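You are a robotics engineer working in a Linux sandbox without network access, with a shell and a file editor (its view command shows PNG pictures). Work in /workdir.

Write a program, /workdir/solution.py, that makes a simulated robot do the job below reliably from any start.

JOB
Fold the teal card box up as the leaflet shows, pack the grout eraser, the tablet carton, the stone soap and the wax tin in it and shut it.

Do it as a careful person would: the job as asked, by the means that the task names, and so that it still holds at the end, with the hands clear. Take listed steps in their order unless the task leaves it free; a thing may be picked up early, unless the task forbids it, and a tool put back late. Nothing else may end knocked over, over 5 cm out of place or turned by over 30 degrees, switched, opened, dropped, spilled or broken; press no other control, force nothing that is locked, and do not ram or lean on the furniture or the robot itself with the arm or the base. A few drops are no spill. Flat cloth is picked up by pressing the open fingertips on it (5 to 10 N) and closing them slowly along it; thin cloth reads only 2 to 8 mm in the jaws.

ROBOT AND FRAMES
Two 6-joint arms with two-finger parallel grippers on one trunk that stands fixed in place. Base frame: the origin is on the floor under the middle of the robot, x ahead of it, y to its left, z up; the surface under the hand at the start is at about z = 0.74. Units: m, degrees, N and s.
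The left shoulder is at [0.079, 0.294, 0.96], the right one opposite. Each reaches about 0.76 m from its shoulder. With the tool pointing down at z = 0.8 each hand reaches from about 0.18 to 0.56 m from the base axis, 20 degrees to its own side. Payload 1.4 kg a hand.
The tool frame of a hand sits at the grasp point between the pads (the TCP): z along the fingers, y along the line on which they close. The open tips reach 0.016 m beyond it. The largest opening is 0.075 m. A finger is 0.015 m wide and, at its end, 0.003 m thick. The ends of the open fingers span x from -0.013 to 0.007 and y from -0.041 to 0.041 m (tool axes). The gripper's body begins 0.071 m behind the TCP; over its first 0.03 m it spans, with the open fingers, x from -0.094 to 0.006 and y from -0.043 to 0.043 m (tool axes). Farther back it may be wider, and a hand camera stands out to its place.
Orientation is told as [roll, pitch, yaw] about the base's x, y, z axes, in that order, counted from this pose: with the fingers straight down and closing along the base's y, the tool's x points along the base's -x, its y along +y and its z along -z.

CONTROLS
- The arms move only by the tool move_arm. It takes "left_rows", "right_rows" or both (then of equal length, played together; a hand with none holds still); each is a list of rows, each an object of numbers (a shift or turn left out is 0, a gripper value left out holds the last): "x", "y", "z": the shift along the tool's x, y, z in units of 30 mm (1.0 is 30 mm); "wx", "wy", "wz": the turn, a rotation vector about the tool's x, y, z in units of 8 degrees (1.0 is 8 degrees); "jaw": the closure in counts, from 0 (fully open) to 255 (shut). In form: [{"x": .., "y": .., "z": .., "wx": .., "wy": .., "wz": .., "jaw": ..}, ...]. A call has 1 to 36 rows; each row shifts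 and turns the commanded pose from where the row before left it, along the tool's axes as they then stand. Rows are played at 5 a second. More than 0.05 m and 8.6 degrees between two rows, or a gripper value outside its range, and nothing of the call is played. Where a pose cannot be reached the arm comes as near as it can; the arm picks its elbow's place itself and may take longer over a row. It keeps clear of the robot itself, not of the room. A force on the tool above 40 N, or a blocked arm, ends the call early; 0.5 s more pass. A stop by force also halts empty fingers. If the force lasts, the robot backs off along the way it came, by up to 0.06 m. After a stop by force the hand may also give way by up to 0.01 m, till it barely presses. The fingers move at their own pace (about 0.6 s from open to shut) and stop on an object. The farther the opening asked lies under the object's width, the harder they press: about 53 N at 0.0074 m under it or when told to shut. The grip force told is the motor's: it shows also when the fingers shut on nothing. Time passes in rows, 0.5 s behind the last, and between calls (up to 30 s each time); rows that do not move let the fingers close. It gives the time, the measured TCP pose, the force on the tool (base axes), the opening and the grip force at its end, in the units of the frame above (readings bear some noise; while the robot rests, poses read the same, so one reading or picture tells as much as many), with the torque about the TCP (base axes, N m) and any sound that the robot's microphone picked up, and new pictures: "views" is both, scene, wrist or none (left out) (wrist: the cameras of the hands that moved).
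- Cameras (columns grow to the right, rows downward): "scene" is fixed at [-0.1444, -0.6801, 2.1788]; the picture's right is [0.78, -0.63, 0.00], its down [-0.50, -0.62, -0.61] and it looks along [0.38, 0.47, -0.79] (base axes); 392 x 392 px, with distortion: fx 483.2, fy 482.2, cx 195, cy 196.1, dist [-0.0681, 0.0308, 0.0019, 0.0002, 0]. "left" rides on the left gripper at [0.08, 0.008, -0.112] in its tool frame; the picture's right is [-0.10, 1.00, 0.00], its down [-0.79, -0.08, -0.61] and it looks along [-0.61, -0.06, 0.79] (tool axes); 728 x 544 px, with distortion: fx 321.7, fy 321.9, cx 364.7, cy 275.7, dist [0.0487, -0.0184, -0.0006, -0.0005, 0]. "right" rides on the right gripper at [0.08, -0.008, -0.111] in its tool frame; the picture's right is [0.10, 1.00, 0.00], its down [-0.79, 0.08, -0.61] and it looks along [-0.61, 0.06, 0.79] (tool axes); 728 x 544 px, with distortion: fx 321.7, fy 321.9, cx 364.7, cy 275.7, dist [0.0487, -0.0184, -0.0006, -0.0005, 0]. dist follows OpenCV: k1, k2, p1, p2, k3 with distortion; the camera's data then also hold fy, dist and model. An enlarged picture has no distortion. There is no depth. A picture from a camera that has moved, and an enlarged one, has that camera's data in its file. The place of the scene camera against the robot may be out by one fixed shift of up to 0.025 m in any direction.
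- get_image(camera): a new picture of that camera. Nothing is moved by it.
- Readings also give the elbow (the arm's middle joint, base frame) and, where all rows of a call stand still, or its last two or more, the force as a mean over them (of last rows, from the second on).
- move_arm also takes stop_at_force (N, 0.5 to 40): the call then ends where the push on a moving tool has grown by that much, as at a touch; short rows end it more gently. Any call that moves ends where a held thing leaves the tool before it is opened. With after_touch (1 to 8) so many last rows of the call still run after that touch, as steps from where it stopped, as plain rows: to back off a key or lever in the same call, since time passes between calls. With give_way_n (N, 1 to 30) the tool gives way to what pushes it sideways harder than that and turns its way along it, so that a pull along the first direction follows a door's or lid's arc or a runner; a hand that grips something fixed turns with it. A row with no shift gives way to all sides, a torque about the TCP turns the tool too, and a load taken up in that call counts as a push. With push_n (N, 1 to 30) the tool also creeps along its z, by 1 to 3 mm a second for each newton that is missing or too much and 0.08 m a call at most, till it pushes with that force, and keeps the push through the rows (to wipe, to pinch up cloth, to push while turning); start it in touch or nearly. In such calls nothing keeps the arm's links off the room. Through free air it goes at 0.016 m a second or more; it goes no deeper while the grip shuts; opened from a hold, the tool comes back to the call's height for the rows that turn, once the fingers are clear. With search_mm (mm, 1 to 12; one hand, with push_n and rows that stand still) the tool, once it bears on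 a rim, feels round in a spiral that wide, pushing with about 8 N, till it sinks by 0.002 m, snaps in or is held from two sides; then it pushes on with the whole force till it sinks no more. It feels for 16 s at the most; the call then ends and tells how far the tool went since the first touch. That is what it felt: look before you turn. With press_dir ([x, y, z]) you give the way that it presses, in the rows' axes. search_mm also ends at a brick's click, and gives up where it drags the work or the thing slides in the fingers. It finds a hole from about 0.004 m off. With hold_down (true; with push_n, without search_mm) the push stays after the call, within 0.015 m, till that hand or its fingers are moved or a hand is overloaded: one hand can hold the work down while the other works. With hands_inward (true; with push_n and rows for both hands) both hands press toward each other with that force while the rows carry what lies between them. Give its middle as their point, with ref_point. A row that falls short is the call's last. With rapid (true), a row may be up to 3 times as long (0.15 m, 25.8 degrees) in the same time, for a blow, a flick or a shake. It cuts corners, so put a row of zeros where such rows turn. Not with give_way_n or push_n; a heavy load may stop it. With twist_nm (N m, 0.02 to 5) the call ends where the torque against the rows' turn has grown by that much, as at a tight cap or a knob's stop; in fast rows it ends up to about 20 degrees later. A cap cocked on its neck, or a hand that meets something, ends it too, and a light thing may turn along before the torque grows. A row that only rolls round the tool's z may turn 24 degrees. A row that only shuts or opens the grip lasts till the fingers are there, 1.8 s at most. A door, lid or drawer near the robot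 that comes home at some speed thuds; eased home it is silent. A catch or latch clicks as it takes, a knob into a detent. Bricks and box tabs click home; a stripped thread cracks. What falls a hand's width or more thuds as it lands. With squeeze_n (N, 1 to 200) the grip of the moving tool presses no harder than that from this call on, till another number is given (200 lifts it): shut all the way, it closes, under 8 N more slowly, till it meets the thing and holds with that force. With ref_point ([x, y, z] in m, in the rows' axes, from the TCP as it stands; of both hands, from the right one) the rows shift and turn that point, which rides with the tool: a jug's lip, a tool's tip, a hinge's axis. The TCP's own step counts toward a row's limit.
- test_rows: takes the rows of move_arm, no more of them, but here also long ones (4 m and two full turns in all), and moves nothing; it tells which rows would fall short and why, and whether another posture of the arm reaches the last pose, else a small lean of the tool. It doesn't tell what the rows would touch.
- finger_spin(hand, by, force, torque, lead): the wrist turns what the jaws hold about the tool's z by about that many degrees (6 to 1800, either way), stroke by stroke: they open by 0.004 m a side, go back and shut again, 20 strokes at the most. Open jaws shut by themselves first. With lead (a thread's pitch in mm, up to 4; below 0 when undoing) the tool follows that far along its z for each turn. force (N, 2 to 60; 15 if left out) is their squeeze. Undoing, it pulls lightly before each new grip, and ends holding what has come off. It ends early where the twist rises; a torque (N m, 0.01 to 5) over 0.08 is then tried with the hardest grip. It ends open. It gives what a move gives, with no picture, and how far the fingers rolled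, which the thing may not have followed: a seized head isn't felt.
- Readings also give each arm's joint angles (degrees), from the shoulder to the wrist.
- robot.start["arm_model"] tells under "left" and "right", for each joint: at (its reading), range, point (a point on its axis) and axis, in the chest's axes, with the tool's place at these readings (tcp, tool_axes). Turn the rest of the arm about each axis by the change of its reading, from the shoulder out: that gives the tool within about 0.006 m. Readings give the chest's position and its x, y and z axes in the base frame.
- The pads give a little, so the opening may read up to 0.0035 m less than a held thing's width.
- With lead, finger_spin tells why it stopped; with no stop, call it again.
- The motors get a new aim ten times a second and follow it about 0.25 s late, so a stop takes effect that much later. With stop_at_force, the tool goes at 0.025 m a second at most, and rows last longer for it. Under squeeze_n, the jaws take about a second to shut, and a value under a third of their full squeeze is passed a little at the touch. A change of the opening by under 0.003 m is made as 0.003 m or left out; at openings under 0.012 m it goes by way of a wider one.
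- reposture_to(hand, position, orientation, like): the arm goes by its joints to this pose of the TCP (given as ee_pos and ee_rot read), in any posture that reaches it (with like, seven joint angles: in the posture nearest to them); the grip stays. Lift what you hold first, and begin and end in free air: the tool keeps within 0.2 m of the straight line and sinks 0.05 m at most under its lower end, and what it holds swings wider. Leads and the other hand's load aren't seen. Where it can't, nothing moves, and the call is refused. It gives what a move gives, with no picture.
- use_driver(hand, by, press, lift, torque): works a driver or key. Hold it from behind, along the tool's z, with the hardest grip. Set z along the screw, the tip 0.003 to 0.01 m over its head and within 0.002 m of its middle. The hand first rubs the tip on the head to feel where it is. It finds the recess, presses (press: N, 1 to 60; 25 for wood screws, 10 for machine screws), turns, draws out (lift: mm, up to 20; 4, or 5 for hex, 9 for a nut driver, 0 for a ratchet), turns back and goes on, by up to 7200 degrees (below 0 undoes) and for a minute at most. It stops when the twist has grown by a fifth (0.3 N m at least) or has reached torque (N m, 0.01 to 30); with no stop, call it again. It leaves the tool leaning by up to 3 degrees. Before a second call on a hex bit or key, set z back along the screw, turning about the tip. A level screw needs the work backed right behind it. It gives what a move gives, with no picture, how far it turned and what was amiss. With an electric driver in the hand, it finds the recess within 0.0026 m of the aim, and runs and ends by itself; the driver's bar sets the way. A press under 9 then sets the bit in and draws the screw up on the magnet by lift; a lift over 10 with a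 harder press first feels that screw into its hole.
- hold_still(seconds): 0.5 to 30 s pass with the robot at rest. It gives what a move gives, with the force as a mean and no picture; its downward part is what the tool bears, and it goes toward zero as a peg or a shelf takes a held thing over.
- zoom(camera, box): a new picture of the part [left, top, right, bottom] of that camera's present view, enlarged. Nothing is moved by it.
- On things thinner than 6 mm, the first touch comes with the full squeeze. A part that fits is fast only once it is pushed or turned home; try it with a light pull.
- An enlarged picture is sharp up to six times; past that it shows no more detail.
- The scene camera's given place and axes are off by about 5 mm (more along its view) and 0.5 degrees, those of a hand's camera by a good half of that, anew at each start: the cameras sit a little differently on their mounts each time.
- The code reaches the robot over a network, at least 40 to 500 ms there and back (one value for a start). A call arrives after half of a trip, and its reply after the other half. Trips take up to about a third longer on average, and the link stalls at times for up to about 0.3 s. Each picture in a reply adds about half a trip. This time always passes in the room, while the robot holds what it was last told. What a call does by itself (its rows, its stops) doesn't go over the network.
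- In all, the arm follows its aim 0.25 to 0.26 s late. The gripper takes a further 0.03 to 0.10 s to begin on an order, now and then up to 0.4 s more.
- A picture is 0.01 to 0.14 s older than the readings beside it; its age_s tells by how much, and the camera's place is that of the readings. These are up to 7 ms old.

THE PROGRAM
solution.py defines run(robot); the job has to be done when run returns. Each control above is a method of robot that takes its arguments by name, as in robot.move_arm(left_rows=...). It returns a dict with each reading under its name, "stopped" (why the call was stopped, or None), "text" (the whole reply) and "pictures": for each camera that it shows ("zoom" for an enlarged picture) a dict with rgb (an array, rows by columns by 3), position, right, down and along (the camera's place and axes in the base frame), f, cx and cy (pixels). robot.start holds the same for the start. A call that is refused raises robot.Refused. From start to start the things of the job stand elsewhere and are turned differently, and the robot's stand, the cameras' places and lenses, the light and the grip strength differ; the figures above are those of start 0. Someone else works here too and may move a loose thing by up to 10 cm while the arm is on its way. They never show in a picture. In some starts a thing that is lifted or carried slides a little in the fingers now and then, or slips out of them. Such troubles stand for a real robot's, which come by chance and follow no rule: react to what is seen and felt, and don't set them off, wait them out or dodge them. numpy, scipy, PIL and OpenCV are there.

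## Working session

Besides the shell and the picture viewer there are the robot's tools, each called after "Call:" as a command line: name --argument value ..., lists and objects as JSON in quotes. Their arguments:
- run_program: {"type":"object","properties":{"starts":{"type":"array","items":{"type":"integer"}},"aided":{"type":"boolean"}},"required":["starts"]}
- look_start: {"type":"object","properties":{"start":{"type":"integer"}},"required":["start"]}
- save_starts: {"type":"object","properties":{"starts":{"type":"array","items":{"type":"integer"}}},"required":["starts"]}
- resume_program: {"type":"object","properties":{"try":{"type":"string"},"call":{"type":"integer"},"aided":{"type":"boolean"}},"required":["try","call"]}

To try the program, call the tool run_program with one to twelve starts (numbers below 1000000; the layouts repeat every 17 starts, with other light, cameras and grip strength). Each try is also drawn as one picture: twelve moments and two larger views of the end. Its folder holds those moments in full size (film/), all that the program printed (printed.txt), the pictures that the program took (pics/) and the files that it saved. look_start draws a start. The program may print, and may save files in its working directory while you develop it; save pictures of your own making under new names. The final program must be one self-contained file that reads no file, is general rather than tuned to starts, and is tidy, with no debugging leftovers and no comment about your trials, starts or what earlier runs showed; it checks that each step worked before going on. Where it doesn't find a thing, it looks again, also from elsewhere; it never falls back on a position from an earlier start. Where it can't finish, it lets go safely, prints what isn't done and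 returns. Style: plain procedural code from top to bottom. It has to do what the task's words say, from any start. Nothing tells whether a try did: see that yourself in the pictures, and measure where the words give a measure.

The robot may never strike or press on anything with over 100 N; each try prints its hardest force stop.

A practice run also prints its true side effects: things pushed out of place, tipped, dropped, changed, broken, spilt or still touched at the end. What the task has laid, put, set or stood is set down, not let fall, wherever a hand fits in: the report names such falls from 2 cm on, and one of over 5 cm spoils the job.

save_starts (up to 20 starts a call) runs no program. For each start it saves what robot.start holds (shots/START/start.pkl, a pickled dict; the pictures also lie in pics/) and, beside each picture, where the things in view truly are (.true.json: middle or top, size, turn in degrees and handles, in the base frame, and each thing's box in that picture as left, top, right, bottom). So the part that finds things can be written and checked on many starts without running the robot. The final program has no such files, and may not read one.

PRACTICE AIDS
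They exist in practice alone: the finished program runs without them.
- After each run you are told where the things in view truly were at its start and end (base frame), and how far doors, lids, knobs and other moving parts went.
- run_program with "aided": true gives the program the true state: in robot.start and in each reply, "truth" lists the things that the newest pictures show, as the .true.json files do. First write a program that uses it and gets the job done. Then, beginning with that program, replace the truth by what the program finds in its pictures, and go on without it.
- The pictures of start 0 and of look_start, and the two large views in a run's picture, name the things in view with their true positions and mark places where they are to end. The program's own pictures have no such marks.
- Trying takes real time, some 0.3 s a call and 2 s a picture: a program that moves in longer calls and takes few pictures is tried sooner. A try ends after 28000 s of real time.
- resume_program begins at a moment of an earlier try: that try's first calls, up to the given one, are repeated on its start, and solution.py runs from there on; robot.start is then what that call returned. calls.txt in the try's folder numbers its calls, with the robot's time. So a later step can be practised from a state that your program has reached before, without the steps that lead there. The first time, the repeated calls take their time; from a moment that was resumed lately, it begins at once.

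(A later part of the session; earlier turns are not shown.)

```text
truly, parts that move: teal card box front wall turns from 90 (shut) to 0 (open) degrees: -0 at the start, -0.9 to 90.7 on the way, 89.3 at the end; teal card box wall top turns from 90 (shut) to 0 (open) degrees: -0 at the start, -0.1 to 98.9 on the way, 88.1 at the end; teal card box inner wall turns from 90 (shut) to 0 (open) degrees: 0 at the start, 0 to 108.8 on the way, 91 at the end; teal card box right front ear turns from 90 (shut) to 0 (open) degrees: -0 at the start, -23.6 to 149.2 on the way, 89.6 at the end; teal card box right side turns from 90 (shut) to 0 (open) degrees: 0 at the start, 0 to 146.3 on the way, 90.2 at the end; teal card box left front ear turns from 90 (shut) to 0 (open) degrees: -0 at the start, -31.6 to 158.4 on the way, 89.6 at the end; teal card box left side turns from 90 (shut) to 0 (open) degrees: 0 at the start, 0 to 149.1 on the way, 89.1 at the end; teal card box back wall turns from 90 (shut) to 0 (open) degrees: -0 at the start, -0.6 to 34.3 on the way, 12.8 at the end

start 41: the program crashed; ended at 1563 s after 730 calls; force stops 0; side effects: none; picture: runs/047_start41/film.png
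truly, at the start (base frame, m): teal card box middle [0.403, 0.191, 0.741], turned -11.0 degrees; grout eraser middle [0.405, -0.084, 0.753], turned 36.0 degrees; teal card box inside top [0.403, 0.192, 0.743], turned -11.0 degrees; tablet carton middle [0.528, -0.085, 0.753], turned 36.0 degrees; stone soap middle [0.486, -0.026, 0.753], turned 36.0 degrees; wax tin middle [0.446, -0.143, 0.753], turned -54.0 degrees; teal card box left front ear middle [0.279, 0.121, 0.741], turned to -0.0 degrees (shut 90.0, open 0.0); teal card box front wall middle [0.386, 0.103, 0.741], turned to -0.0 degrees (shut 90.0, open 0.0); teal card box wall top middle [0.381, 0.078, 0.741], turned to -0.0 degrees (shut 90.0, open 0.0); teal card box inner wall middle [0.377, 0.053, 0.741], turned to 0.0 degrees (shut 90.0, open 0.0); teal card box left side middle [0.296, 0.211, 0.741], turned to 0.0 degrees (shut 90.0, open 0.0); grey goods tray middle [0.466, -0.084, 0.746], turned -54.0 degrees; teal card box right front ear middle [0.493, 0.08, 0.741], turned to -0.0 degrees (shut 90.0, open 0.0); teal card box left back ear middle [0.313, 0.298, 0.741], turned to 0.0 degrees (shut 90.0, open 0.0); teal card box back wall middle [0.42, 0.278, 0.741], turned to -0.0 degrees (shut 90.0, open 0.0); teal card box right side middle [0.51, 0.17, 0.741], turned to 0.0 degrees (shut 90.0, open 0.0)
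truly, at the end (base frame, m): teal card box middle [0.376, 0.116, 0.741], turned 0.0 degrees; grout eraser middle [0.331, 0.134, 0.752], turned 0.0 degrees; teal card box inside top [0.376, 0.118, 0.743], turned 0.0 degrees; tablet carton middle [0.354, 0.088, 0.752], turned 3.0 degrees; stone soap middle [0.412, 0.137, 0.752], turned 4.0 degrees; wax tin middle [0.411, 0.084, 0.752], turned 50.0 degrees; teal card box wall top middle [0.376, 0.053, 0.787], turned to 85.3 degrees (shut 90.0, open 0.0); teal card box inner wall middle [0.376, 0.056, 0.765], turned to 93.7 degrees (shut 90.0, open 0.0); teal card box front wall middle [0.376, 0.049, 0.764], turned to 89.4 degrees (shut 90.0, open 0.0); teal card box right side middle [0.462, 0.116, 0.764], turned to 90.9 degrees (shut 90.0, open 0.0); teal card box right back ear middle [0.437, 0.18, 0.764], turned to 89.3 degrees (shut 90.0, open 0.0); teal card box left side middle [0.289, 0.116, 0.764], turned to 89.1 degrees (shut 90.0, open 0.0); teal card box left back ear middle [0.314, 0.18, 0.764], turned to 87.9 degrees (shut 90.0, open 0.0); teal card box back wall middle [0.376, 0.205, 0.744], turned to 7.4 degrees (shut 90.0, open 0.0); grey goods tray middle [0.468, -0.084, 0.746], turned -54.0 degrees; teal card box lid flap middle [0.376, 0.348, 0.803], turned to 60.7 degrees (shut 90.0, open 0.0)
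truly, parts that move: teal card box left front ear turns from 90 (shut) to 0 (open) degrees: -0 at the start, -27.7 to 155.5 on the way, 89.6 at the end; teal card box front wall turns from 90 (shut) to 0 (open) degrees: -0 at the start, -1.3 to 90.6 on the way, 89.4 at the end; teal card box wall top turns from 90 (shut) to 0 (open) degrees: -0 at the start, -0.2 to 98.5 on the way, 85.3 at the end; teal card box inner wall turns from 90 (shut) to 0 (open) degrees: 0 at the start, 0 to 111.5 on the way, 93.7 at the end; teal card box left side turns from 90 (shut) to 0 (open) degrees: 0 at the start, 0 to 147.7 on the way, 89.1 at the end; teal card box right front ear turns from 90 (shut) to 0 (open) degrees: -0 at the start, -26.6 to 152.9 on the way, 89.6 at the end; teal card box left back ear turns from 90 (shut) to 0 (open) degrees: 0 at the start, -27.8 to 154.7 on the way, 87.9 at the end; teal card box back wall turns from 90 (shut) to 0 (open) degrees: -0 at the start, -0.5 to 88.1 on the way, 7.4 at the end
real time limit

start 42: the program ran to its end; ended at 788 s after 295 calls; force stops 0; side effects: none; picture: runs/047_start42/film.png
truly, at the start (base frame, m): teal card box middle [0.413, 0.131, 0.741], turned 2.0 degrees; grout eraser middle [0.466, -0.206, 0.753], turned -40.0 degrees; teal card box inside top [0.413, 0.133, 0.743], turned 2.0 degrees; tablet carton middle [0.497, -0.325, 0.753], turned -40.0 degrees; stone soap middle [0.543, -0.27, 0.753], turned -40.0 degrees; wax tin middle [0.42, -0.261, 0.753], turned -130.0 degrees; teal card box left side middle [0.304, 0.128, 0.741], turned to 0.0 degrees (shut 90.0, open 0.0); teal card box left front ear middle [0.307, 0.036, 0.741], turned to -0.0 degrees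 (shut 90.0, open 0.0); teal card box left back ear middle [0.301, 0.216, 0.741], turned to 0.0 degrees (shut 90.0, open 0.0); teal card box front wall middle [0.416, 0.042, 0.741], turned to -0.0 degrees (shut 90.0, open 0.0); grey goods tray middle [0.481, -0.266, 0.746], turned -130.0 degrees; teal card box wall top middle [0.416, 0.016, 0.741], turned to -0.0 degrees (shut 90.0, open 0.0); teal card box inner wall middle [0.417, -0.01, 0.741], turned to 0.0 degrees (shut 90.0, open 0.0); teal card box back wall middle [0.41, 0.22, 0.741], turned to -0.0 degrees (shut 90.0, open 0.0); teal card box left lid wing middle [0.309, 0.304, 0.741], turned to 0.0 degrees (shut 90.0, open 0.0); teal card box lid middle [0.407, 0.304, 0.741], turned to -0.0 degrees (shut 90.0, open 0.0)
truly, at the end (base frame, m): teal card box middle [0.374, 0.135, 0.741], turned -3.0 degrees; grout eraser middle [0.466, -0.206, 0.753], turned -40.0 degrees; teal card box inside top [0.374, 0.136, 0.743], turned -3.0 degrees; tablet carton middle [0.497, -0.325, 0.753], turned -40.0 degrees; stone soap middle [0.543, -0.27, 0.753], turned -40.0 degrees; wax tin middle [0.42, -0.261, 0.753], turned -130.0 degrees; teal card box lid flap middle [0.382, 0.314, 0.875], turned to 1.0 degrees (shut 90.0, open 0.0); teal card box lid middle [0.38, 0.275, 0.806], turned to 46.3 degrees (shut 90.0, open 0.0); teal card box left lid wing middle [0.282, 0.281, 0.808], turned to 0.6 degrees (shut 90.0, open 0.0); teal card box right lid wing middle [0.479, 0.272, 0.808], turned to 0.2 degrees (shut 90.0, open 0.0); teal card box left back ear middle [0.316, 0.2, 0.764], turned to 91.1 degrees (shut 90.0, open 0.0); teal card box back wall middle [0.378, 0.223, 0.747], turned to 14.0 degrees (shut 90.0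, open 0.0); teal card box right back ear middle [0.438, 0.195, 0.764], turned to 89.5 degrees (shut 90.0, open 0.0); teal card box left side middle [0.287, 0.139, 0.764], turned to 90.0 degrees (shut 90.0, open 0.0); teal card box right side middle [0.46, 0.131, 0.764], turned to 89.8 degrees (shut 90.0, open 0.0); teal card box wall top middle [0.371, 0.071, 0.787], turned to 82.7 degrees (shut 90.0, open 0.0)
truly, parts that move: teal card box left side turns from 90 (shut) to 0 (open) degrees: 0 at the start, 0 to 148.2 on the way, 90 at the end; teal card box left front ear turns from 90 (shut) to 0 (open) degrees: -0 at the start, -27.8 to 155.4 on the way, 89.6 at the end; teal card box left back ear turns from 90 (shut) to 0 (open) degrees: 0 at the start, -27.9 to 156.9 on the way, 91.1 at the end; teal card box front wall turns from 90 (shut) to 0 (open) degrees: -0 at the start, -1.4 to 90.7 on the way, 89.4 at the end; teal card box wall top turns from 90 (shut) to 0 (open) degrees: -0 at the start, -0.1 to 98.6 on the way, 82.7 at the end; teal card box inner wall turns from 90 (shut) to 0 (open) degrees: 0 at the start, 0 to 109.7 on the way, 96.3 at the end; teal card box back wall turns from 90 (shut) to 0 (open) degrees: -0 at the start, -0.5 to 36.9 on the way, 14 at the end; teal card box left lid wing turns from 90 (shut) to 0 (open) degrees: 0 at the start, 0 to 0.7 on the way, 0.6 at the end

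start 45: the program ran to its end; ended at 489 s after 207 calls; force stops 0; side effects: box front is still touched; box inner is still touched; picture: runs/047_start45/film.png
truly, at the start (base frame, m): teal card box middle [0.435, 0.204, 0.741], turned -50.0 degrees; grout eraser middle [0.373, -0.138, 0.753], turned 49.0 degrees; teal card box inside top [0.437, 0.205, 0.743], turned -50.0 degrees; tablet carton middle [0.493, -0.109, 0.753], turned 49.0 degrees; stone soap middle [0.439, -0.062, 0.753], turned 49.0 degrees; wax tin middle [0.428, -0.185, 0.753], turned -41.0 degrees; grey goods tray middle [0.433, -0.123, 0.746], turned -41.0 degrees; teal card box inner wall middle [0.328, 0.113, 0.741], turned to 0.0 degrees (shut 90.0, open 0.0); teal card box wall top middle [0.348, 0.129, 0.741], turned to -0.0 degrees (shut 90.0, open 0.0); teal card box front wall middle [0.368, 0.146, 0.741], turned to -0.0 degrees (shut 90.0, open 0.0); teal card box left front ear middle [0.295, 0.227, 0.741], turned to -0.0 degrees (shut 90.0, open 0.0); teal card box right front ear middle [0.436, 0.061, 0.741], turned to -0.0 degrees (shut 90.0, open 0.0); teal card box left side middle [0.365, 0.287, 0.741], turned to 0.0 degrees (shut 90.0, open 0.0); teal card box right side middle [0.506, 0.121, 0.741], turned to 0.0 degrees (shut 90.0, open 0.0); teal card box back wall middle [0.503, 0.262, 0.741], turned to -0.0 degrees (shut 90.0, open 0.0); teal card box left back ear middle [0.432, 0.344, 0.741], turned to 0.0 degrees (shut 90.0, open 0.0)
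truly, at the end (base frame, m): teal card box middle [0.28, -0.37, 0.959], turned 0.0 degrees; grout eraser middle [0.373, -0.138, 0.753], turned 49.0 degrees; teal card box inside top [0.281, -0.368, 0.961], turned 0.0 degrees; tablet carton middle [0.493, -0.109, 0.753], turned 49.0 degrees; stone soap middle [0.439, -0.062, 0.753], turned 49.0 degrees; wax tin middle [0.428, -0.185, 0.753], turned -41.0 degrees; teal card box front wall middle [0.29, -0.436, 0.98], turned to 89.5 degrees (shut 90.0, open 0.0); teal card box inner wall middle [0.29, -0.43, 0.981], turned to 95.8 degrees (shut 90.0, open 0.0); teal card box wall top middle [0.299, -0.433, 1.001], turned to 84.9 degrees (shut 90.0, open 0.0); teal card box left front ear middle [0.237, -0.433, 1.003], turned to 89.6 degrees (shut 90.0, open 0.0); teal card box right side middle [0.369, -0.369, 0.945], turned to 90.1 degrees (shut 90.0, open 0.0); teal card box left side middle [0.211, -0.37, 1.015], turned to 90.2 degrees (shut 90.0, open 0.0); teal card box back wall middle [0.28, -0.28, 0.959], turned to -0.7 degrees (shut 90.0, open 0.0); teal card box right back ear middle [0.374, -0.281, 0.942], turned to -13.3 degrees (shut 90.0, open 0.0); teal card box lid middle [0.279, -0.196, 0.957], turned to 0.1 degrees (shut 90.0, open 0.0); teal card box right lid wing middle [0.37, -0.193, 0.917], turned to 0.1 degrees (shut 90.0, open 0.0)
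truly, parts that move: teal card box inner wall turns from 90 (shut) to 0 (open) degrees: 0 at the start, 0 to 111.1 on the way, 95.8 at the end; teal card box wall top turns from 90 (shut) to 0 (open) degrees: -0 at the start, -0.2 to 98.4 on the way, 84.9 at the end; teal card box front wall turns from 90 (shut) to 0 (open) degrees: -0 at the start, -1.4 to 90.7 on the way, 89.5 at the end; teal card box left front ear turns from 90 (shut) to 0 (open) degrees: -0 at the start, -27.8 to 156.3 on the way, 89.6 at the end; teal card box right front ear turns from 90 (shut) to 0 (open) degrees: -0 at the start, -27.8 to 149.7 on the way, 89.6 at the end; teal card box left side turns from 90 (shut) to 0 (open) degrees: 0 at the start, 0 to 148 on the way, 90.2 at the end; teal card box right side turns from 90 (shut) to 0 (open) degrees: 0 at the start, 0 to 147.7 on the way, 90.1 at the end; teal card box back wall turns from 90 (shut) to 0 (open) degrees: -0 at the start, -1 to 4.5 on the way, -0.7 at the end

start 46: the program ran to its end; ended at 571 s after 230 calls; force stops 0; side effects: box front is still touched; box inner is still touched; picture: runs/047_start46/film.png
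truly, at the start (base frame, m): teal card box middle [0.414, 0.162, 0.741], turned 29.0 degrees; grout eraser middle [0.261, -0.152, 0.753], turned 54.0 degrees; teal card box inside top [0.413, 0.164, 0.743], turned 29.0 degrees; tablet carton middle [0.378, -0.113, 0.753], turned 54.0 degrees; stone soap middle [0.319, -0.071, 0.753], turned 54.0 degrees; wax tin middle [0.319, -0.194, 0.753], turned -36.0 degrees; grey goods tray middle [0.319, -0.133, 0.746], turned -36.0 degrees; teal card box left side middle [0.319, 0.109, 0.741], turned to 0.0 degrees (shut 90.0, open 0.0); teal card box left back ear middle [0.276, 0.187, 0.741], turned to 0.0 degrees (shut 90.0, open 0.0); teal card box left front ear middle [0.363, 0.029, 0.741], turned to -0.0 degrees (shut 90.0, open 0.0); teal card box back wall middle [0.371, 0.24, 0.741], turned to -0.0 degrees (shut 90.0, open 0.0); teal card box left lid wing middle [0.242, 0.268, 0.741], turned to 0.0 degrees (shut 90.0, open 0.0); teal card box front wall middle [0.457, 0.084, 0.741], turned to -0.0 degrees (shut 90.0, open 0.0); teal card box lid middle [0.33, 0.314, 0.741], turned to -0.0 degrees (shut 90.0, open 0.0); teal card box wall top middle [0.47, 0.061, 0.741], turned to -0.0 degrees (shut 90.0, open 0.0); teal card box inner wall middle [0.482, 0.039, 0.741], turned to 0.0 degrees (shut 90.0, open 0.0)
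truly, at the end (base frame, m): teal card box middle [0.288, -0.383, 0.933], turned 0.0 degrees; grout eraser middle [0.261, -0.152, 0.753], turned 54.0 degrees; teal card box inside top [0.288, -0.381, 0.934], turned 0.0 degrees; tablet carton middle [0.378, -0.113, 0.753], turned 54.0 degrees; stone soap middle [0.319, -0.071, 0.753], turned 54.0 degrees; wax tin middle [0.319, -0.194, 0.753], turned -36.0 degrees; teal card box front wall middle [0.287, -0.435, 0.982], turned to 88.0 degrees (shut 90.0, open 0.0); teal card box inner wall middle [0.287, -0.42, 0.978], turned to 76.1 degrees (shut 90.0, open 0.0); teal card box wall top middle [0.286, -0.423, 1.001], turned to 82.2 degrees (shut 90.0, open 0.0); teal card box right side middle [0.373, -0.373, 0.956], turned to 90.3 degrees (shut 90.0, open 0.0); teal card box left side middle [0.201, -0.374, 0.952], turned to 90.3 degrees (shut 90.0, open 0.0); teal card box back wall middle [0.288, -0.302, 0.896], turned to -0.7 degrees (shut 90.0, open 0.0); teal card box right back ear middle [0.38, -0.293, 0.919], turned to -13.4 degrees (shut 90.0, open 0.0); teal card box left back ear middle [0.195, -0.294, 0.915], turned to -12.7 degrees (shut 90.0, open 0.0); teal card box lid middle [0.288, -0.226, 0.86], turned to 0.1 degrees (shut 90.0, open 0.0); teal card box right lid wing middle [0.387, -0.223, 0.861], turned to 0.1 degrees (shut 90.0, open 0.0)
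truly, parts that move: teal card box left side turns from 90 (shut) to 0 (open) degrees: 0 at the start, 0 to 147.3 on the way, 90.3 at the end; teal card box left back ear turns from 90 (shut) to 0 (open) degrees: 0 at the start, -27 to 0.4 on the way, -12.7 at the end; teal card box left front ear turns from 90 (shut) to 0 (open) degrees: -0 at the start, -26.5 to 155.8 on the way, 89.5 at the end; teal card box back wall turns from 90 (shut) to 0 (open) degrees: -0 at the start, -0.7 to 4.5 on the way, -0.7 at the end; teal card box left lid wing turns from 90 (shut) to 0 (open) degrees: 0 at the start, 0 to 0.8 on the way, 0.8 at the end; teal card box front wall turns from 90 (shut) to 0 (open) degrees: -0 at the start, -0.9 to 90.7 on the way, 88 at the end; teal card box lid turns from 90 (shut) to 0 (open) degrees: -0 at the start, -0.1 to 3.8 on the way, 0.1 at the end; teal card box wall top turns from 90 (shut) to 0 (open) degrees: -0 at the start, -0.2 to 98.4 on the way, 82.2 at the end

start 47: the program ran to its end; ended at 1217 s after 451 calls; force stops 0; side effects: none; picture: runs/047_start47/film.png
truly, at the start (base frame, m): teal card box middle [0.477, 0.055, 0.741], turned 54.0 degrees; grout eraser middle [0.534, -0.337, 0.753], turned 142.0 degrees; teal card box inside top [0.476, 0.056, 0.743], turned 54.0 degrees; tablet carton middle [0.499, -0.219, 0.753], turned 142.0 degrees; stone soap middle [0.455, -0.276, 0.753], turned 142.0 degrees; wax tin middle [0.578, -0.28, 0.753], turned 52.0 degrees; teal card box left lid wing middle [0.276, 0.077, 0.741], turned to 0.0 degrees (shut 90.0, open 0.0); teal card box left back ear middle [0.341, 0.018, 0.741], turned to 0.0 degrees (shut 90.0, open 0.0); teal card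 box lid middle [0.336, 0.156, 0.741], turned to -0.0 degrees (shut 90.0, open 0.0); teal card box back wall middle [0.405, 0.107, 0.741], turned to -0.0 degrees (shut 90.0, open 0.0); teal card box left side middle [0.413, -0.034, 0.741], turned to 0.0 degrees (shut 90.0, open 0.0); teal card box lid flap middle [0.272, 0.202, 0.741], turned to 0.0 degrees (shut 90.0, open 0.0); teal card box right lid wing middle [0.392, 0.238, 0.741], turned to 0.0 degrees (shut 90.0, open 0.0); teal card box right back ear middle [0.469, 0.195, 0.741], turned to 0.0 degrees (shut 90.0, open 0.0); teal card box left front ear middle [0.488, -0.087, 0.741], turned to -0.0 degrees (shut 90.0, open 0.0); teal card box front wall middle [0.549, 0.003, 0.741], turned to -0.0 degrees (shut 90.0, open 0.0)
truly, at the end (base frame, m): teal card box inside top [0.369, 0.12, 0.743], turned 0.0 degrees; teal card box back wall middle [0.369, 0.186, 0.764], turned to 87.4 degrees (shut 90.0, open 0.0); teal card box right back ear middle [0.43, 0.182, 0.764], turned to 89.4 degrees (shut 90.0, open 0.0); grey goods tray middle [0.515, -0.28, 0.746], turned 52.0 degrees; teal card box lid middle [0.369, 0.126, 0.783], turned to 95.7 degrees (shut 90.0, open 0.0); teal card box left lid wing middle [0.287, 0.124, 0.766], turned to 91.9 degrees (shut 90.0, open 0.0); teal card box left side middle [0.282, 0.119, 0.764], turned to 90.2 degrees (shut 90.0, open 0.0); teal card box right lid wing middle [0.45, 0.123, 0.766], turned to 92.2 degrees (shut 90.0, open 0.0); teal card box right side middle [0.455, 0.118, 0.764], turned to 89.8 degrees (shut 90.0, open 0.0); teal card box wall top middle [0.368, 0.055, 0.787], turned to 82.5 degrees (shut 90.0, open 0.0); teal card box inner wall middle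 [0.369, 0.059, 0.765], turned to 96.5 degrees (shut 90.0, open 0.0); teal card box front wall middle [0.368, 0.052, 0.764], turned to 89.4 degrees (shut 90.0, open 0.0)
truly, parts that move: teal card box left lid wing turns from 90 (shut) to 0 (open) degrees: 0 at the start, 0 to 155.1 on the way, 91.9 at the end; teal card box left back ear turns from 90 (shut) to 0 (open) degrees: 0 at the start, -27 to 155.5 on the way, 89.4 at the end; teal card box lid turns from 90 (shut) to 0 (open) degrees: -0 at the start, -0.2 to 95.7 on the way, 95.7 at the end; teal card box back wall turns from 90 (shut) to 0 (open) degrees: -0 at the start, -0.5 to 90.6 on the way, 87.4 at the end; teal card box left side turns from 90 (shut) to 0 (open) degrees: 0 at the start, 0 to 147.3 on the way, 90.2 at the end; teal card box lid flap turns from 90 (shut) to 0 (open) degrees: 0 at the start, 0 to 112.6 on the way, 83.9 at the end; teal card box right lid wing turns from 90 (shut) to 0 (open) degrees: 0 at the start, 0 to 155.2 on the way, 92.2 at the end; teal card box right back ear turns from 90 (shut) to 0 (open) degrees: 0 at the start, -25.8 to 155.1 on the way, 89.4 at the end

start 50: the program ran to its end; ended at 858 s after 391 calls; force stops 1, the hardest at 40 N; side effects: box front is still touched; box inner is still touched; picture: runs/047_start50/film.png
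truly, at the start (base frame, m): teal card box middle [0.44, 0.21, 0.741], turned -42.0 degrees; grout eraser middle [0.377, -0.04, 0.753], turned -85.0 degrees; teal card box inside top [0.441, 0.212, 0.743], turned -42.0 degrees; tablet carton middle [0.315, -0.147, 0.753], turned -85.0 degrees; stone soap middle [0.386, -0.14, 0.753], turned -85.0 degrees; wax tin middle [0.305, -0.047, 0.753], turned -175.0 degrees; teal card box left front ear middle [0.297, 0.215, 0.741], turned to -0.0 degrees (shut 90.0, open 0.0); teal card box left side middle [0.359, 0.284, 0.741], turned to 0.0 degrees (shut 90.0, open 0.0); teal card box front wall middle [0.38, 0.144, 0.741], turned to -0.0 degrees (shut 90.0, open 0.0); teal card box wall top middle [0.362, 0.125, 0.741], turned to -0.0 degrees (shut 90.0, open 0.0); teal card box inner wall middle [0.345, 0.106, 0.741], turned to 0.0 degrees (shut 90.0, open 0.0); teal card box left back ear middle [0.418, 0.349, 0.741], turned to 0.0 degrees (shut 90.0, open 0.0); teal card box back wall middle [0.499, 0.277, 0.741], turned to -0.0 degrees (shut 90.0, open 0.0); teal card box right front ear middle [0.459, 0.069, 0.741], turned to -0.0 degrees (shut 90.0, open 0.0); teal card box right side middle [0.521, 0.137, 0.741], turned to 0.0 degrees (shut 90.0, open 0.0); teal card box left lid wing middle [0.484, 0.407, 0.741], turned to 0.0 degrees (shut 90.0, open 0.0)
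truly, at the end (base frame, m): teal card box middle [0.313, -0.371, 0.95], turned 0.0 degrees; grout eraser middle [0.379, -0.039, 0.753], turned -85.0 degrees; teal card box inside top [0.312, -0.37, 0.952], turned 0.0 degrees; tablet carton middle [0.315, -0.147, 0.753], turned -85.0 degrees; stone soap middle [0.386, -0.14, 0.753], turned -85.0 degrees; wax tin middle [0.305, -0.047, 0.753], turned -175.0 degrees; teal card box inner wall middle [0.31, -0.431, 0.978], turned to 119.8 degrees (shut 90.0, open 0.0); teal card box front wall middle [0.31, -0.437, 0.974], turned to 90.6 degrees (shut 90.0, open 0.0); teal card box wall top middle [0.307, -0.433, 0.998], turned to 59.6 degrees (shut 90.0, open 0.0); teal card box right side middle [0.396, -0.37, 0.983], turned to 89.6 degrees (shut 90.0, open 0.0); teal card box left side middle [0.224, -0.371, 0.962], turned to 90.0 degrees (shut 90.0, open 0.0); teal card box back wall middle [0.312, -0.282, 0.948], turned to -1.5 degrees (shut 90.0, open 0.0); teal card box right back ear middle [0.4, -0.282, 0.982], turned to -9.6 degrees (shut 90.0, open 0.0); teal card box lid middle [0.312, -0.198, 0.944], turned to -0.4 degrees (shut 90.0, open 0.0); teal card box right lid wing middle [0.41, -0.195, 0.955], turned to 0.2 degrees (shut 90.0, open 0.0); teal card box left lid wing middle [0.214, -0.196, 0.932], turned to 1.2 degrees (shut 90.0, open 0.0)
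truly, parts that move: teal card box left front ear turns from 90 (shut) to 0 (open) degrees: -0 at the start, -30.6 to 160.2 on the way, 89.5 at the end; teal card box left side turns from 90 (shut) to 0 (open) degrees: 0 at the start, 0 to 148.9 on the way, 90 at the end; teal card box front wall turns from 90 (shut) to 0 (open) degrees: -0 at the start, -1.7 to 90.7 on the way, 90.6 at the end; teal card box wall top turns from 90 (shut) to 0 (open) degrees: -0 at the start, -0.2 to 98.7 on the way, 59.6 at the end; teal card box inner wall turns from 90 (shut) to 0 (open) degrees: 0 at the start, 0 to 121.5 on the way, 119.8 at the end; teal card box left back ear turns from 90 (shut) to 0 (open) degrees: 0 at the start, -31.3 to 0.2 on the way, -5.8 at the end; teal card box back wall turns from 90 (shut) to 0 (open) degrees: -0 at the start, -1.5 to 5.8 on the way, -1.5 at the end; teal card box right front ear turns from 90 (shut) to 0 (open) degrees: -0 at the start, -22.1 to 148 on the way, 89.6 at the end

start 34: the program ran to its end; ended at 698 s after 274 calls; force stops 0; side effects: none; picture: runs/047_start34/film.png
truly, at the start (base frame, m): teal card box middle [0.411, 0.209, 0.741], turned -112.0 degrees; grout eraser middle [0.47, -0.053, 0.753], turned -101.0 degrees; teal card box inside top [0.413, 0.208, 0.743], turned -112.0 degrees; tablet carton middle [0.381, -0.138, 0.753], turned -101.0 degrees; stone soap middle [0.451, -0.152, 0.753], turned -101.0 degrees; wax tin middle [0.399, -0.04, 0.753], turned 169.0 degrees; teal card box right front ear middle [0.285, 0.143, 0.741], turned to -0.0 degrees (shut 90.0, open 0.0); teal card box right side middle [0.37, 0.108, 0.741], turned to 0.0 degrees (shut 90.0,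 open 0.0); teal card box front wall middle [0.329, 0.243, 0.741], turned to -0.0 degrees (shut 90.0, open 0.0); teal card box wall top middle [0.305, 0.252, 0.741], turned to -0.0 degrees (shut 90.0, open 0.0); teal card box inner wall middle [0.281, 0.262, 0.741], turned to -0.0 degrees (shut 90.0, open 0.0); grey goods tray middle [0.425, -0.096, 0.746], turned 169.0 degrees; teal card box right back ear middle [0.452, 0.074, 0.741], turned to 0.0 degrees (shut 90.0, open 0.0); teal card box back wall middle [0.494, 0.175, 0.741], turned to -0.0 degrees (shut 90.0, open 0.0); teal card box left front ear middle [0.368, 0.344, 0.741], turned to -0.0 degrees (shut 90.0, open 0.0); teal card box left side middle [0.453, 0.31, 0.741], turned to 0.0 degrees (shut 90.0, open 0.0)
truly, at the end (base frame, m): teal card box middle [0.368, 0.129, 0.741], turned -2.0 degrees; grout eraser middle [0.47, -0.053, 0.753], turned -101.0 degrees; teal card box inside top [0.368, 0.131, 0.743], turned -2.0 degrees; tablet carton middle [0.381, -0.138, 0.753], turned -101.0 degrees; stone soap middle [0.451, -0.152, 0.753], turned -101.0 degrees; wax tin middle [0.399, -0.04, 0.753], turned 169.0 degrees; teal card box lid flap middle [0.375, 0.311, 0.874], turned to 0.3 degrees (shut 90.0, open 0.0); teal card box lid middle [0.373, 0.271, 0.806], turned to 45.6 degrees (shut 90.0, open 0.0); teal card box left lid wing middle [0.275, 0.276, 0.808], turned to 0.3 degrees (shut 90.0, open 0.0); teal card box right lid wing middle [0.472, 0.269, 0.808], turned to 0.2 degrees (shut 90.0, open 0.0); teal card box left back ear middle [0.31, 0.194, 0.764], turned to 90.4 degrees (shut 90.0, open 0.0); teal card box back wall middle [0.371, 0.218, 0.747], turned to 14.0 degrees (shut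 90.0, open 0.0); teal card box right back ear middle [0.432, 0.192, 0.764], turned to 87.0 degrees (shut 90.0, open 0.0); teal card box left side middle [0.282, 0.132, 0.764], turned to 90.3 degrees (shut 90.0, open 0.0); teal card box right side middle [0.455, 0.126, 0.764], turned to 89.7 degrees (shut 90.0, open 0.0); teal card box wall top middle [0.366, 0.066, 0.787], turned to 83.4 degrees (shut 90.0, open 0.0)
truly, parts that move: teal card box right front ear turns from 90 (shut) to 0 (open) degrees: -0 at the start, -27.5 to 154.3 on the way, 89.6 at the end; teal card box right side turns from 90 (shut) to 0 (open) degrees: 0 at the start, 0 to 147.6 on the way, 89.7 at the end; teal card box front wall turns from 90 (shut) to 0 (open) degrees: -0 at the start, -0.9 to 90.7 on the way, 89.4 at the end; teal card box wall top turns from 90 (shut) to 0 (open) degrees: -0 at the start, -0.2 to 98.6 on the way, 83.4 at the end; teal card box inner wall turns from 90 (shut) to 0 (open) degrees: -0 at the start, -0 to 106.2 on the way, 95.7 at the end; teal card box right back ear turns from 90 (shut) to 0 (open) degrees: 0 at the start, -27.8 to 149 on the way, 87 at the end; teal card box back wall turns from 90 (shut) to 0 (open) degrees: -0 at the start, -0.6 to 38 on the way, 14 at the end; teal card box left front ear turns from 90 (shut) to 0 (open) degrees: -0 at the start, -26.7 to 155.8 on the way, 89.6 at the end

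start 39: the program ran to its end; ended at 743 s after 310 calls; force stops 0; side effects: none; picture: runs/047_start39/film.png
truly, at the start (base frame, m): teal card box middle [0.415, 0.184, 0.741], turned -37.0 degrees; grout eraser middle [0.395, -0.206, 0.753], turned 68.0 degrees; teal card box inside top [0.416, 0.185, 0.743], turned -37.0 degrees; tablet carton middle [0.5, -0.14, 0.753], turned 68.0 degrees; stone soap middle [0.433, -0.113, 0.753], turned 68.0 degrees; wax tin middle [0.462, -0.233, 0.753], turned -22.0 degrees; teal card box left front ear middle [0.272, 0.177, 0.741], turned to -0.0 degrees (shut 90.0, open 0.0); teal card box inner wall middle [0.329, 0.072, 0.741], turned to 0.0 degrees (shut 90.0, open 0.0); teal card box wall top middle [0.345, 0.092, 0.741], turned to -0.0 degrees (shut 90.0, open 0.0); teal card box front wall middle [0.36, 0.113, 0.741], turned to -0.0 degrees (shut 90.0, open 0.0); teal card box left side middle [0.328, 0.25, 0.741], turned to 0.0 degrees (shut 90.0, open 0.0); teal card box right front ear middle [0.446, 0.045, 0.741], turned to -0.0 degrees (shut 90.0, open 0.0); teal card box right side middle [0.501, 0.118, 0.741], turned to 0.0 degrees (shut 90.0, open 0.0); teal card box left back ear middle [0.382, 0.32, 0.741], turned to 0.0 degrees (shut 90.0, open 0.0); teal card box back wall middle [0.469, 0.255, 0.741], turned to -0.0 degrees (shut 90.0, open 0.0); teal card box right back ear middle [0.555, 0.188, 0.741], turned to 0.0 degrees (shut 90.0, open 0.0)
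truly, at the end (base frame, m): teal card box middle [0.377, 0.133, 0.741], turned -2.0 degrees; grout eraser middle [0.395, -0.206, 0.753], turned 68.0 degrees; teal card box inside top [0.377, 0.134, 0.743], turned -2.0 degrees; tablet carton middle [0.5, -0.14, 0.753], turned 68.0 degrees; stone soap middle [0.433, -0.113, 0.753], turned 68.0 degrees; wax tin middle [0.462, -0.233, 0.753], turned -22.0 degrees; teal card box lid flap middle [0.383, 0.321, 0.876], turned to 1.1 degrees (shut 90.0, open 0.0); teal card box lid middle [0.381, 0.276, 0.811], turned to 30.2 degrees (shut 90.0, open 0.0); teal card box left lid wing middle [0.283, 0.28, 0.813], turned to 0.6 degrees (shut 90.0, open 0.0); teal card box right lid wing middle [0.48, 0.274, 0.813], turned to 0.2 degrees (shut 90.0, open 0.0); teal card box left back ear middle [0.318, 0.197, 0.764], turned to 90.0 degrees (shut 90.0, open 0.0); teal card box back wall middle [0.38, 0.22, 0.751], turned to 24.7 degrees (shut 90.0, open 0.0); teal card box right back ear middle [0.44, 0.194, 0.764], turned to 89.3 degrees (shut 90.0, open 0.0); teal card box left side middle [0.291, 0.135, 0.764], turned to 90.1 degrees (shut 90.0, open 0.0); teal card box right side middle [0.464, 0.13, 0.764], turned to 89.9 degrees (shut 90.0, open 0.0); teal card box wall top middle [0.376, 0.069, 0.787], turned to 82.1 degrees (shut 90.0, open 0.0)
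truly, parts that move: teal card box left front ear turns from 90 (shut) to 0 (open) degrees: -0 at the start, -25.5 to 155.9 on the way, 89.6 at the end; teal card box inner wall turns from 90 (shut) to 0 (open) degrees: 0 at the start, 0 to 108.4 on the way, 96.9 at the end; teal card box wall top turns from 90 (shut) to 0 (open) degrees: -0 at the start, -0.2 to 98.1 on the way, 82.1 at the end; teal card box front wall turns from 90 (shut) to 0 (open) degrees: -0 at the start, -1.4 to 91 on the way, 89.4 at the end; teal card box left side turns from 90 (shut) to 0 (open) degrees: 0 at the start, 0 to 147 on the way, 90.1 at the end; teal card box right front ear turns from 90 (shut) to 0 (open) degrees: -0 at the start, -27.2 to 154.1 on the way, 89.6 at the end; teal card box right side turns from 90 (shut) to 0 (open) degrees: 0 at the start, 0 to 147.6 on the way, 89.9 at the end; teal card box left back ear turns from 90 (shut) to 0 (open) degrees: 0 at the start, -26 to 155.5 on the way, 90 at the end

start 44: the program ran to its end; ended at 592 s after 240 calls; force stops 0; side effects: none; picture: runs/047_start44/film.png
truly, at the start (base frame, m): teal card box middle [0.511, 0.164, 0.741], turned -72.0 degrees; grout eraser middle [0.542, -0.214, 0.753], turned 136.0 degrees; teal card box inside top [0.512, 0.164, 0.743], turned -72.0 degrees; tablet carton middle [0.519, -0.093, 0.753], turned 136.0 degrees; stone soap middle [0.47, -0.145, 0.753], turned 136.0 degrees; wax tin middle [0.591, -0.162, 0.753], turned 46.0 degrees; teal card box inner wall middle [0.377, 0.119, 0.741], turned to 0.0 degrees (shut 90.0, open 0.0); teal card box wall top middle [0.402, 0.127, 0.741], turned to -0.0 degrees (shut 90.0, open 0.0); teal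 card box front wall middle [0.426, 0.135, 0.741], turned to -0.0 degrees (shut 90.0, open 0.0); teal card box left front ear middle [0.389, 0.238, 0.741], turned to -0.0 degrees (shut 90.0, open 0.0); teal card box right front ear middle [0.458, 0.031, 0.741], turned to -0.0 degrees (shut 90.0, open 0.0); teal card box left side middle [0.476, 0.267, 0.741], turned to 0.0 degrees (shut 90.0, open 0.0); teal card box right side middle [0.545, 0.06, 0.741], turned to 0.0 degrees (shut 90.0, open 0.0); teal card box back wall middle [0.596, 0.192, 0.741], turned to -0.0 degrees (shut 90.0, open 0.0); teal card box left back ear middle [0.56, 0.295, 0.741], turned to 0.0 degrees (shut 90.0, open 0.0); grey goods tray middle [0.53, -0.154, 0.746], turned 46.0 degrees
truly, at the end (base frame, m): teal card box middle [0.38, 0.125, 0.741], turned -2.0 degrees; grout eraser middle [0.542, -0.214, 0.753], turned 136.0 degrees; teal card box inside top [0.38, 0.127, 0.743], turned -2.0 degrees; tablet carton middle [0.519, -0.093, 0.753], turned 136.0 degrees; stone soap middle [0.47, -0.145, 0.753], turned 136.0 degrees; wax tin middle [0.591, -0.162, 0.753], turned 46.0 degrees; teal card box lid flap middle [0.386, 0.308, 0.877], turned to 1.2 degrees (shut 90.0, open 0.0); teal card box lid middle [0.385, 0.266, 0.809], turned to 37.9 degrees (shut 90.0, open 0.0); teal card box left lid wing middle [0.286, 0.271, 0.811], turned to 0.3 degrees (shut 90.0, open 0.0); teal card box right lid wing middle [0.484, 0.265, 0.811], turned to 0.1 degrees (shut 90.0, open 0.0); teal card box left back ear middle [0.321, 0.19, 0.764], turned to 91.0 degrees (shut 90.0, open 0.0); teal card box back wall middle [0.383, 0.213, 0.749], turned to 20.0 degrees (shut 90.0, open 0.0); teal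 card box right back ear middle [0.443, 0.187, 0.764], turned to 87.2 degrees (shut 90.0, open 0.0); teal card box left side middle [0.294, 0.128, 0.764], turned to 89.8 degrees (shut 90.0, open 0.0); teal card box right side middle [0.467, 0.122, 0.764], turned to 89.9 degrees (shut 90.0, open 0.0); teal card box wall top middle [0.378, 0.061, 0.787], turned to 85.4 degrees (shut 90.0, open 0.0)
truly, parts that move: teal card box inner wall turns from 90 (shut) to 0 (open) degrees: 0 at the start, 0 to 109.1 on the way, 93.6 at the end; teal card box wall top turns from 90 (shut) to 0 (open) degrees: -0 at the start, -0.1 to 98.3 on the way, 85.4 at the end; teal card box front wall turns from 90 (shut) to 0 (open) degrees: -0 at the start, -1.3 to 90.7 on the way, 89.4 at the end; teal card box left front ear turns from 90 (shut) to 0 (open) degrees: -0 at the start, -24.5 to 155.6 on the way, 89.6 at the end; teal card box right front ear turns from 90 (shut) to 0 (open) degrees: -0 at the start, -27.2 to 154.9 on the way, 89.6 at the end; teal card box left side turns from 90 (shut) to 0 (open) degrees: 0 at the start, 0 to 146.7 on the way, 89.8 at the end; teal card box right side turns from 90 (shut) to 0 (open) degrees: 0 at the start, 0 to 147.5 on the way, 89.9 at the end; teal card box back wall turns from 90 (shut) to 0 (open) degrees: -0 at the start, -0.6 to 47.1 on the way, 20 at the end
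```

```bash
cd /workdir; ls; ls src dev; wc -l src/*.py; ls runs | tail -30
```

```text
__pycache__
dev
pics
runs
shots
solution.py
src
start0
dev:
cal1.py
cal2.py
cal3.py
cal4.py
devlib.py
dry.py
e1.py
e10.py
e11.py
e12.py
e13.py
e2.py
e3.py
e4.py
e5.py
e6.py
e7.py
e8.py
e9.py
f1.py
f2.py
f3.py
f4.py
f5.py
f6.py
f7.py
f8.py
feas.py
fit0.py
fits.pkl
g1.py
g2.py
g3.py
geo.py
gs.py
h1.py
i1.py
i2.py
i3.py
i4.py
idk.py
j1.py
k1.py
k2.py
k3.py
k4.py
k5.py
kin.py
last.sh
lay.py
lay2.py
laydata.py
layouts.png
lib0.py
logs.sh
m.py
m0.py
m1.py
m2.py
many.sh
mk.sh
mlib.py
mont.py
n1.py
n2.py
n3.py
n4.py
n5.py
n6.py
n7.py
n8.py
o.png
o2.png
ortho.npy
ortho.py
p1.py
p2.py
p3.py
probe1.py
reach.py
rect.py
rep.sh
rs.py
scenes.png
shots.py
sim.py
v1.py
v1.sh
v1r.py
v2.py
v3.py
why.py

src:
a_core.py
b_box.py
c_vision.py
d_moves.py
d_view.py
e_fold.py
f_pack.py
g_main.py
  332 src/a_core.py
  111 src/b_box.py
  327 src/c_vision.py
  167 src/d_moves.py
  161 src/d_view.py
  358 src/e_fold.py
  116 src/f_pack.py
  197 src/g_main.py
 1769 total
040_start9
041_start9
042_start2
043_start0
044_start0
045_start0
046_start18
046_start19
046_start20
046_start23
046_start24
046_start25
046_start27
046_start28
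046_start29
046_start30
046_start32
046_start33
047_start34
047_start35
047_start37
047_start39
047_start40
047_start41
047_start42
047_start44
047_start45
047_start46
047_start47
047_start50
```

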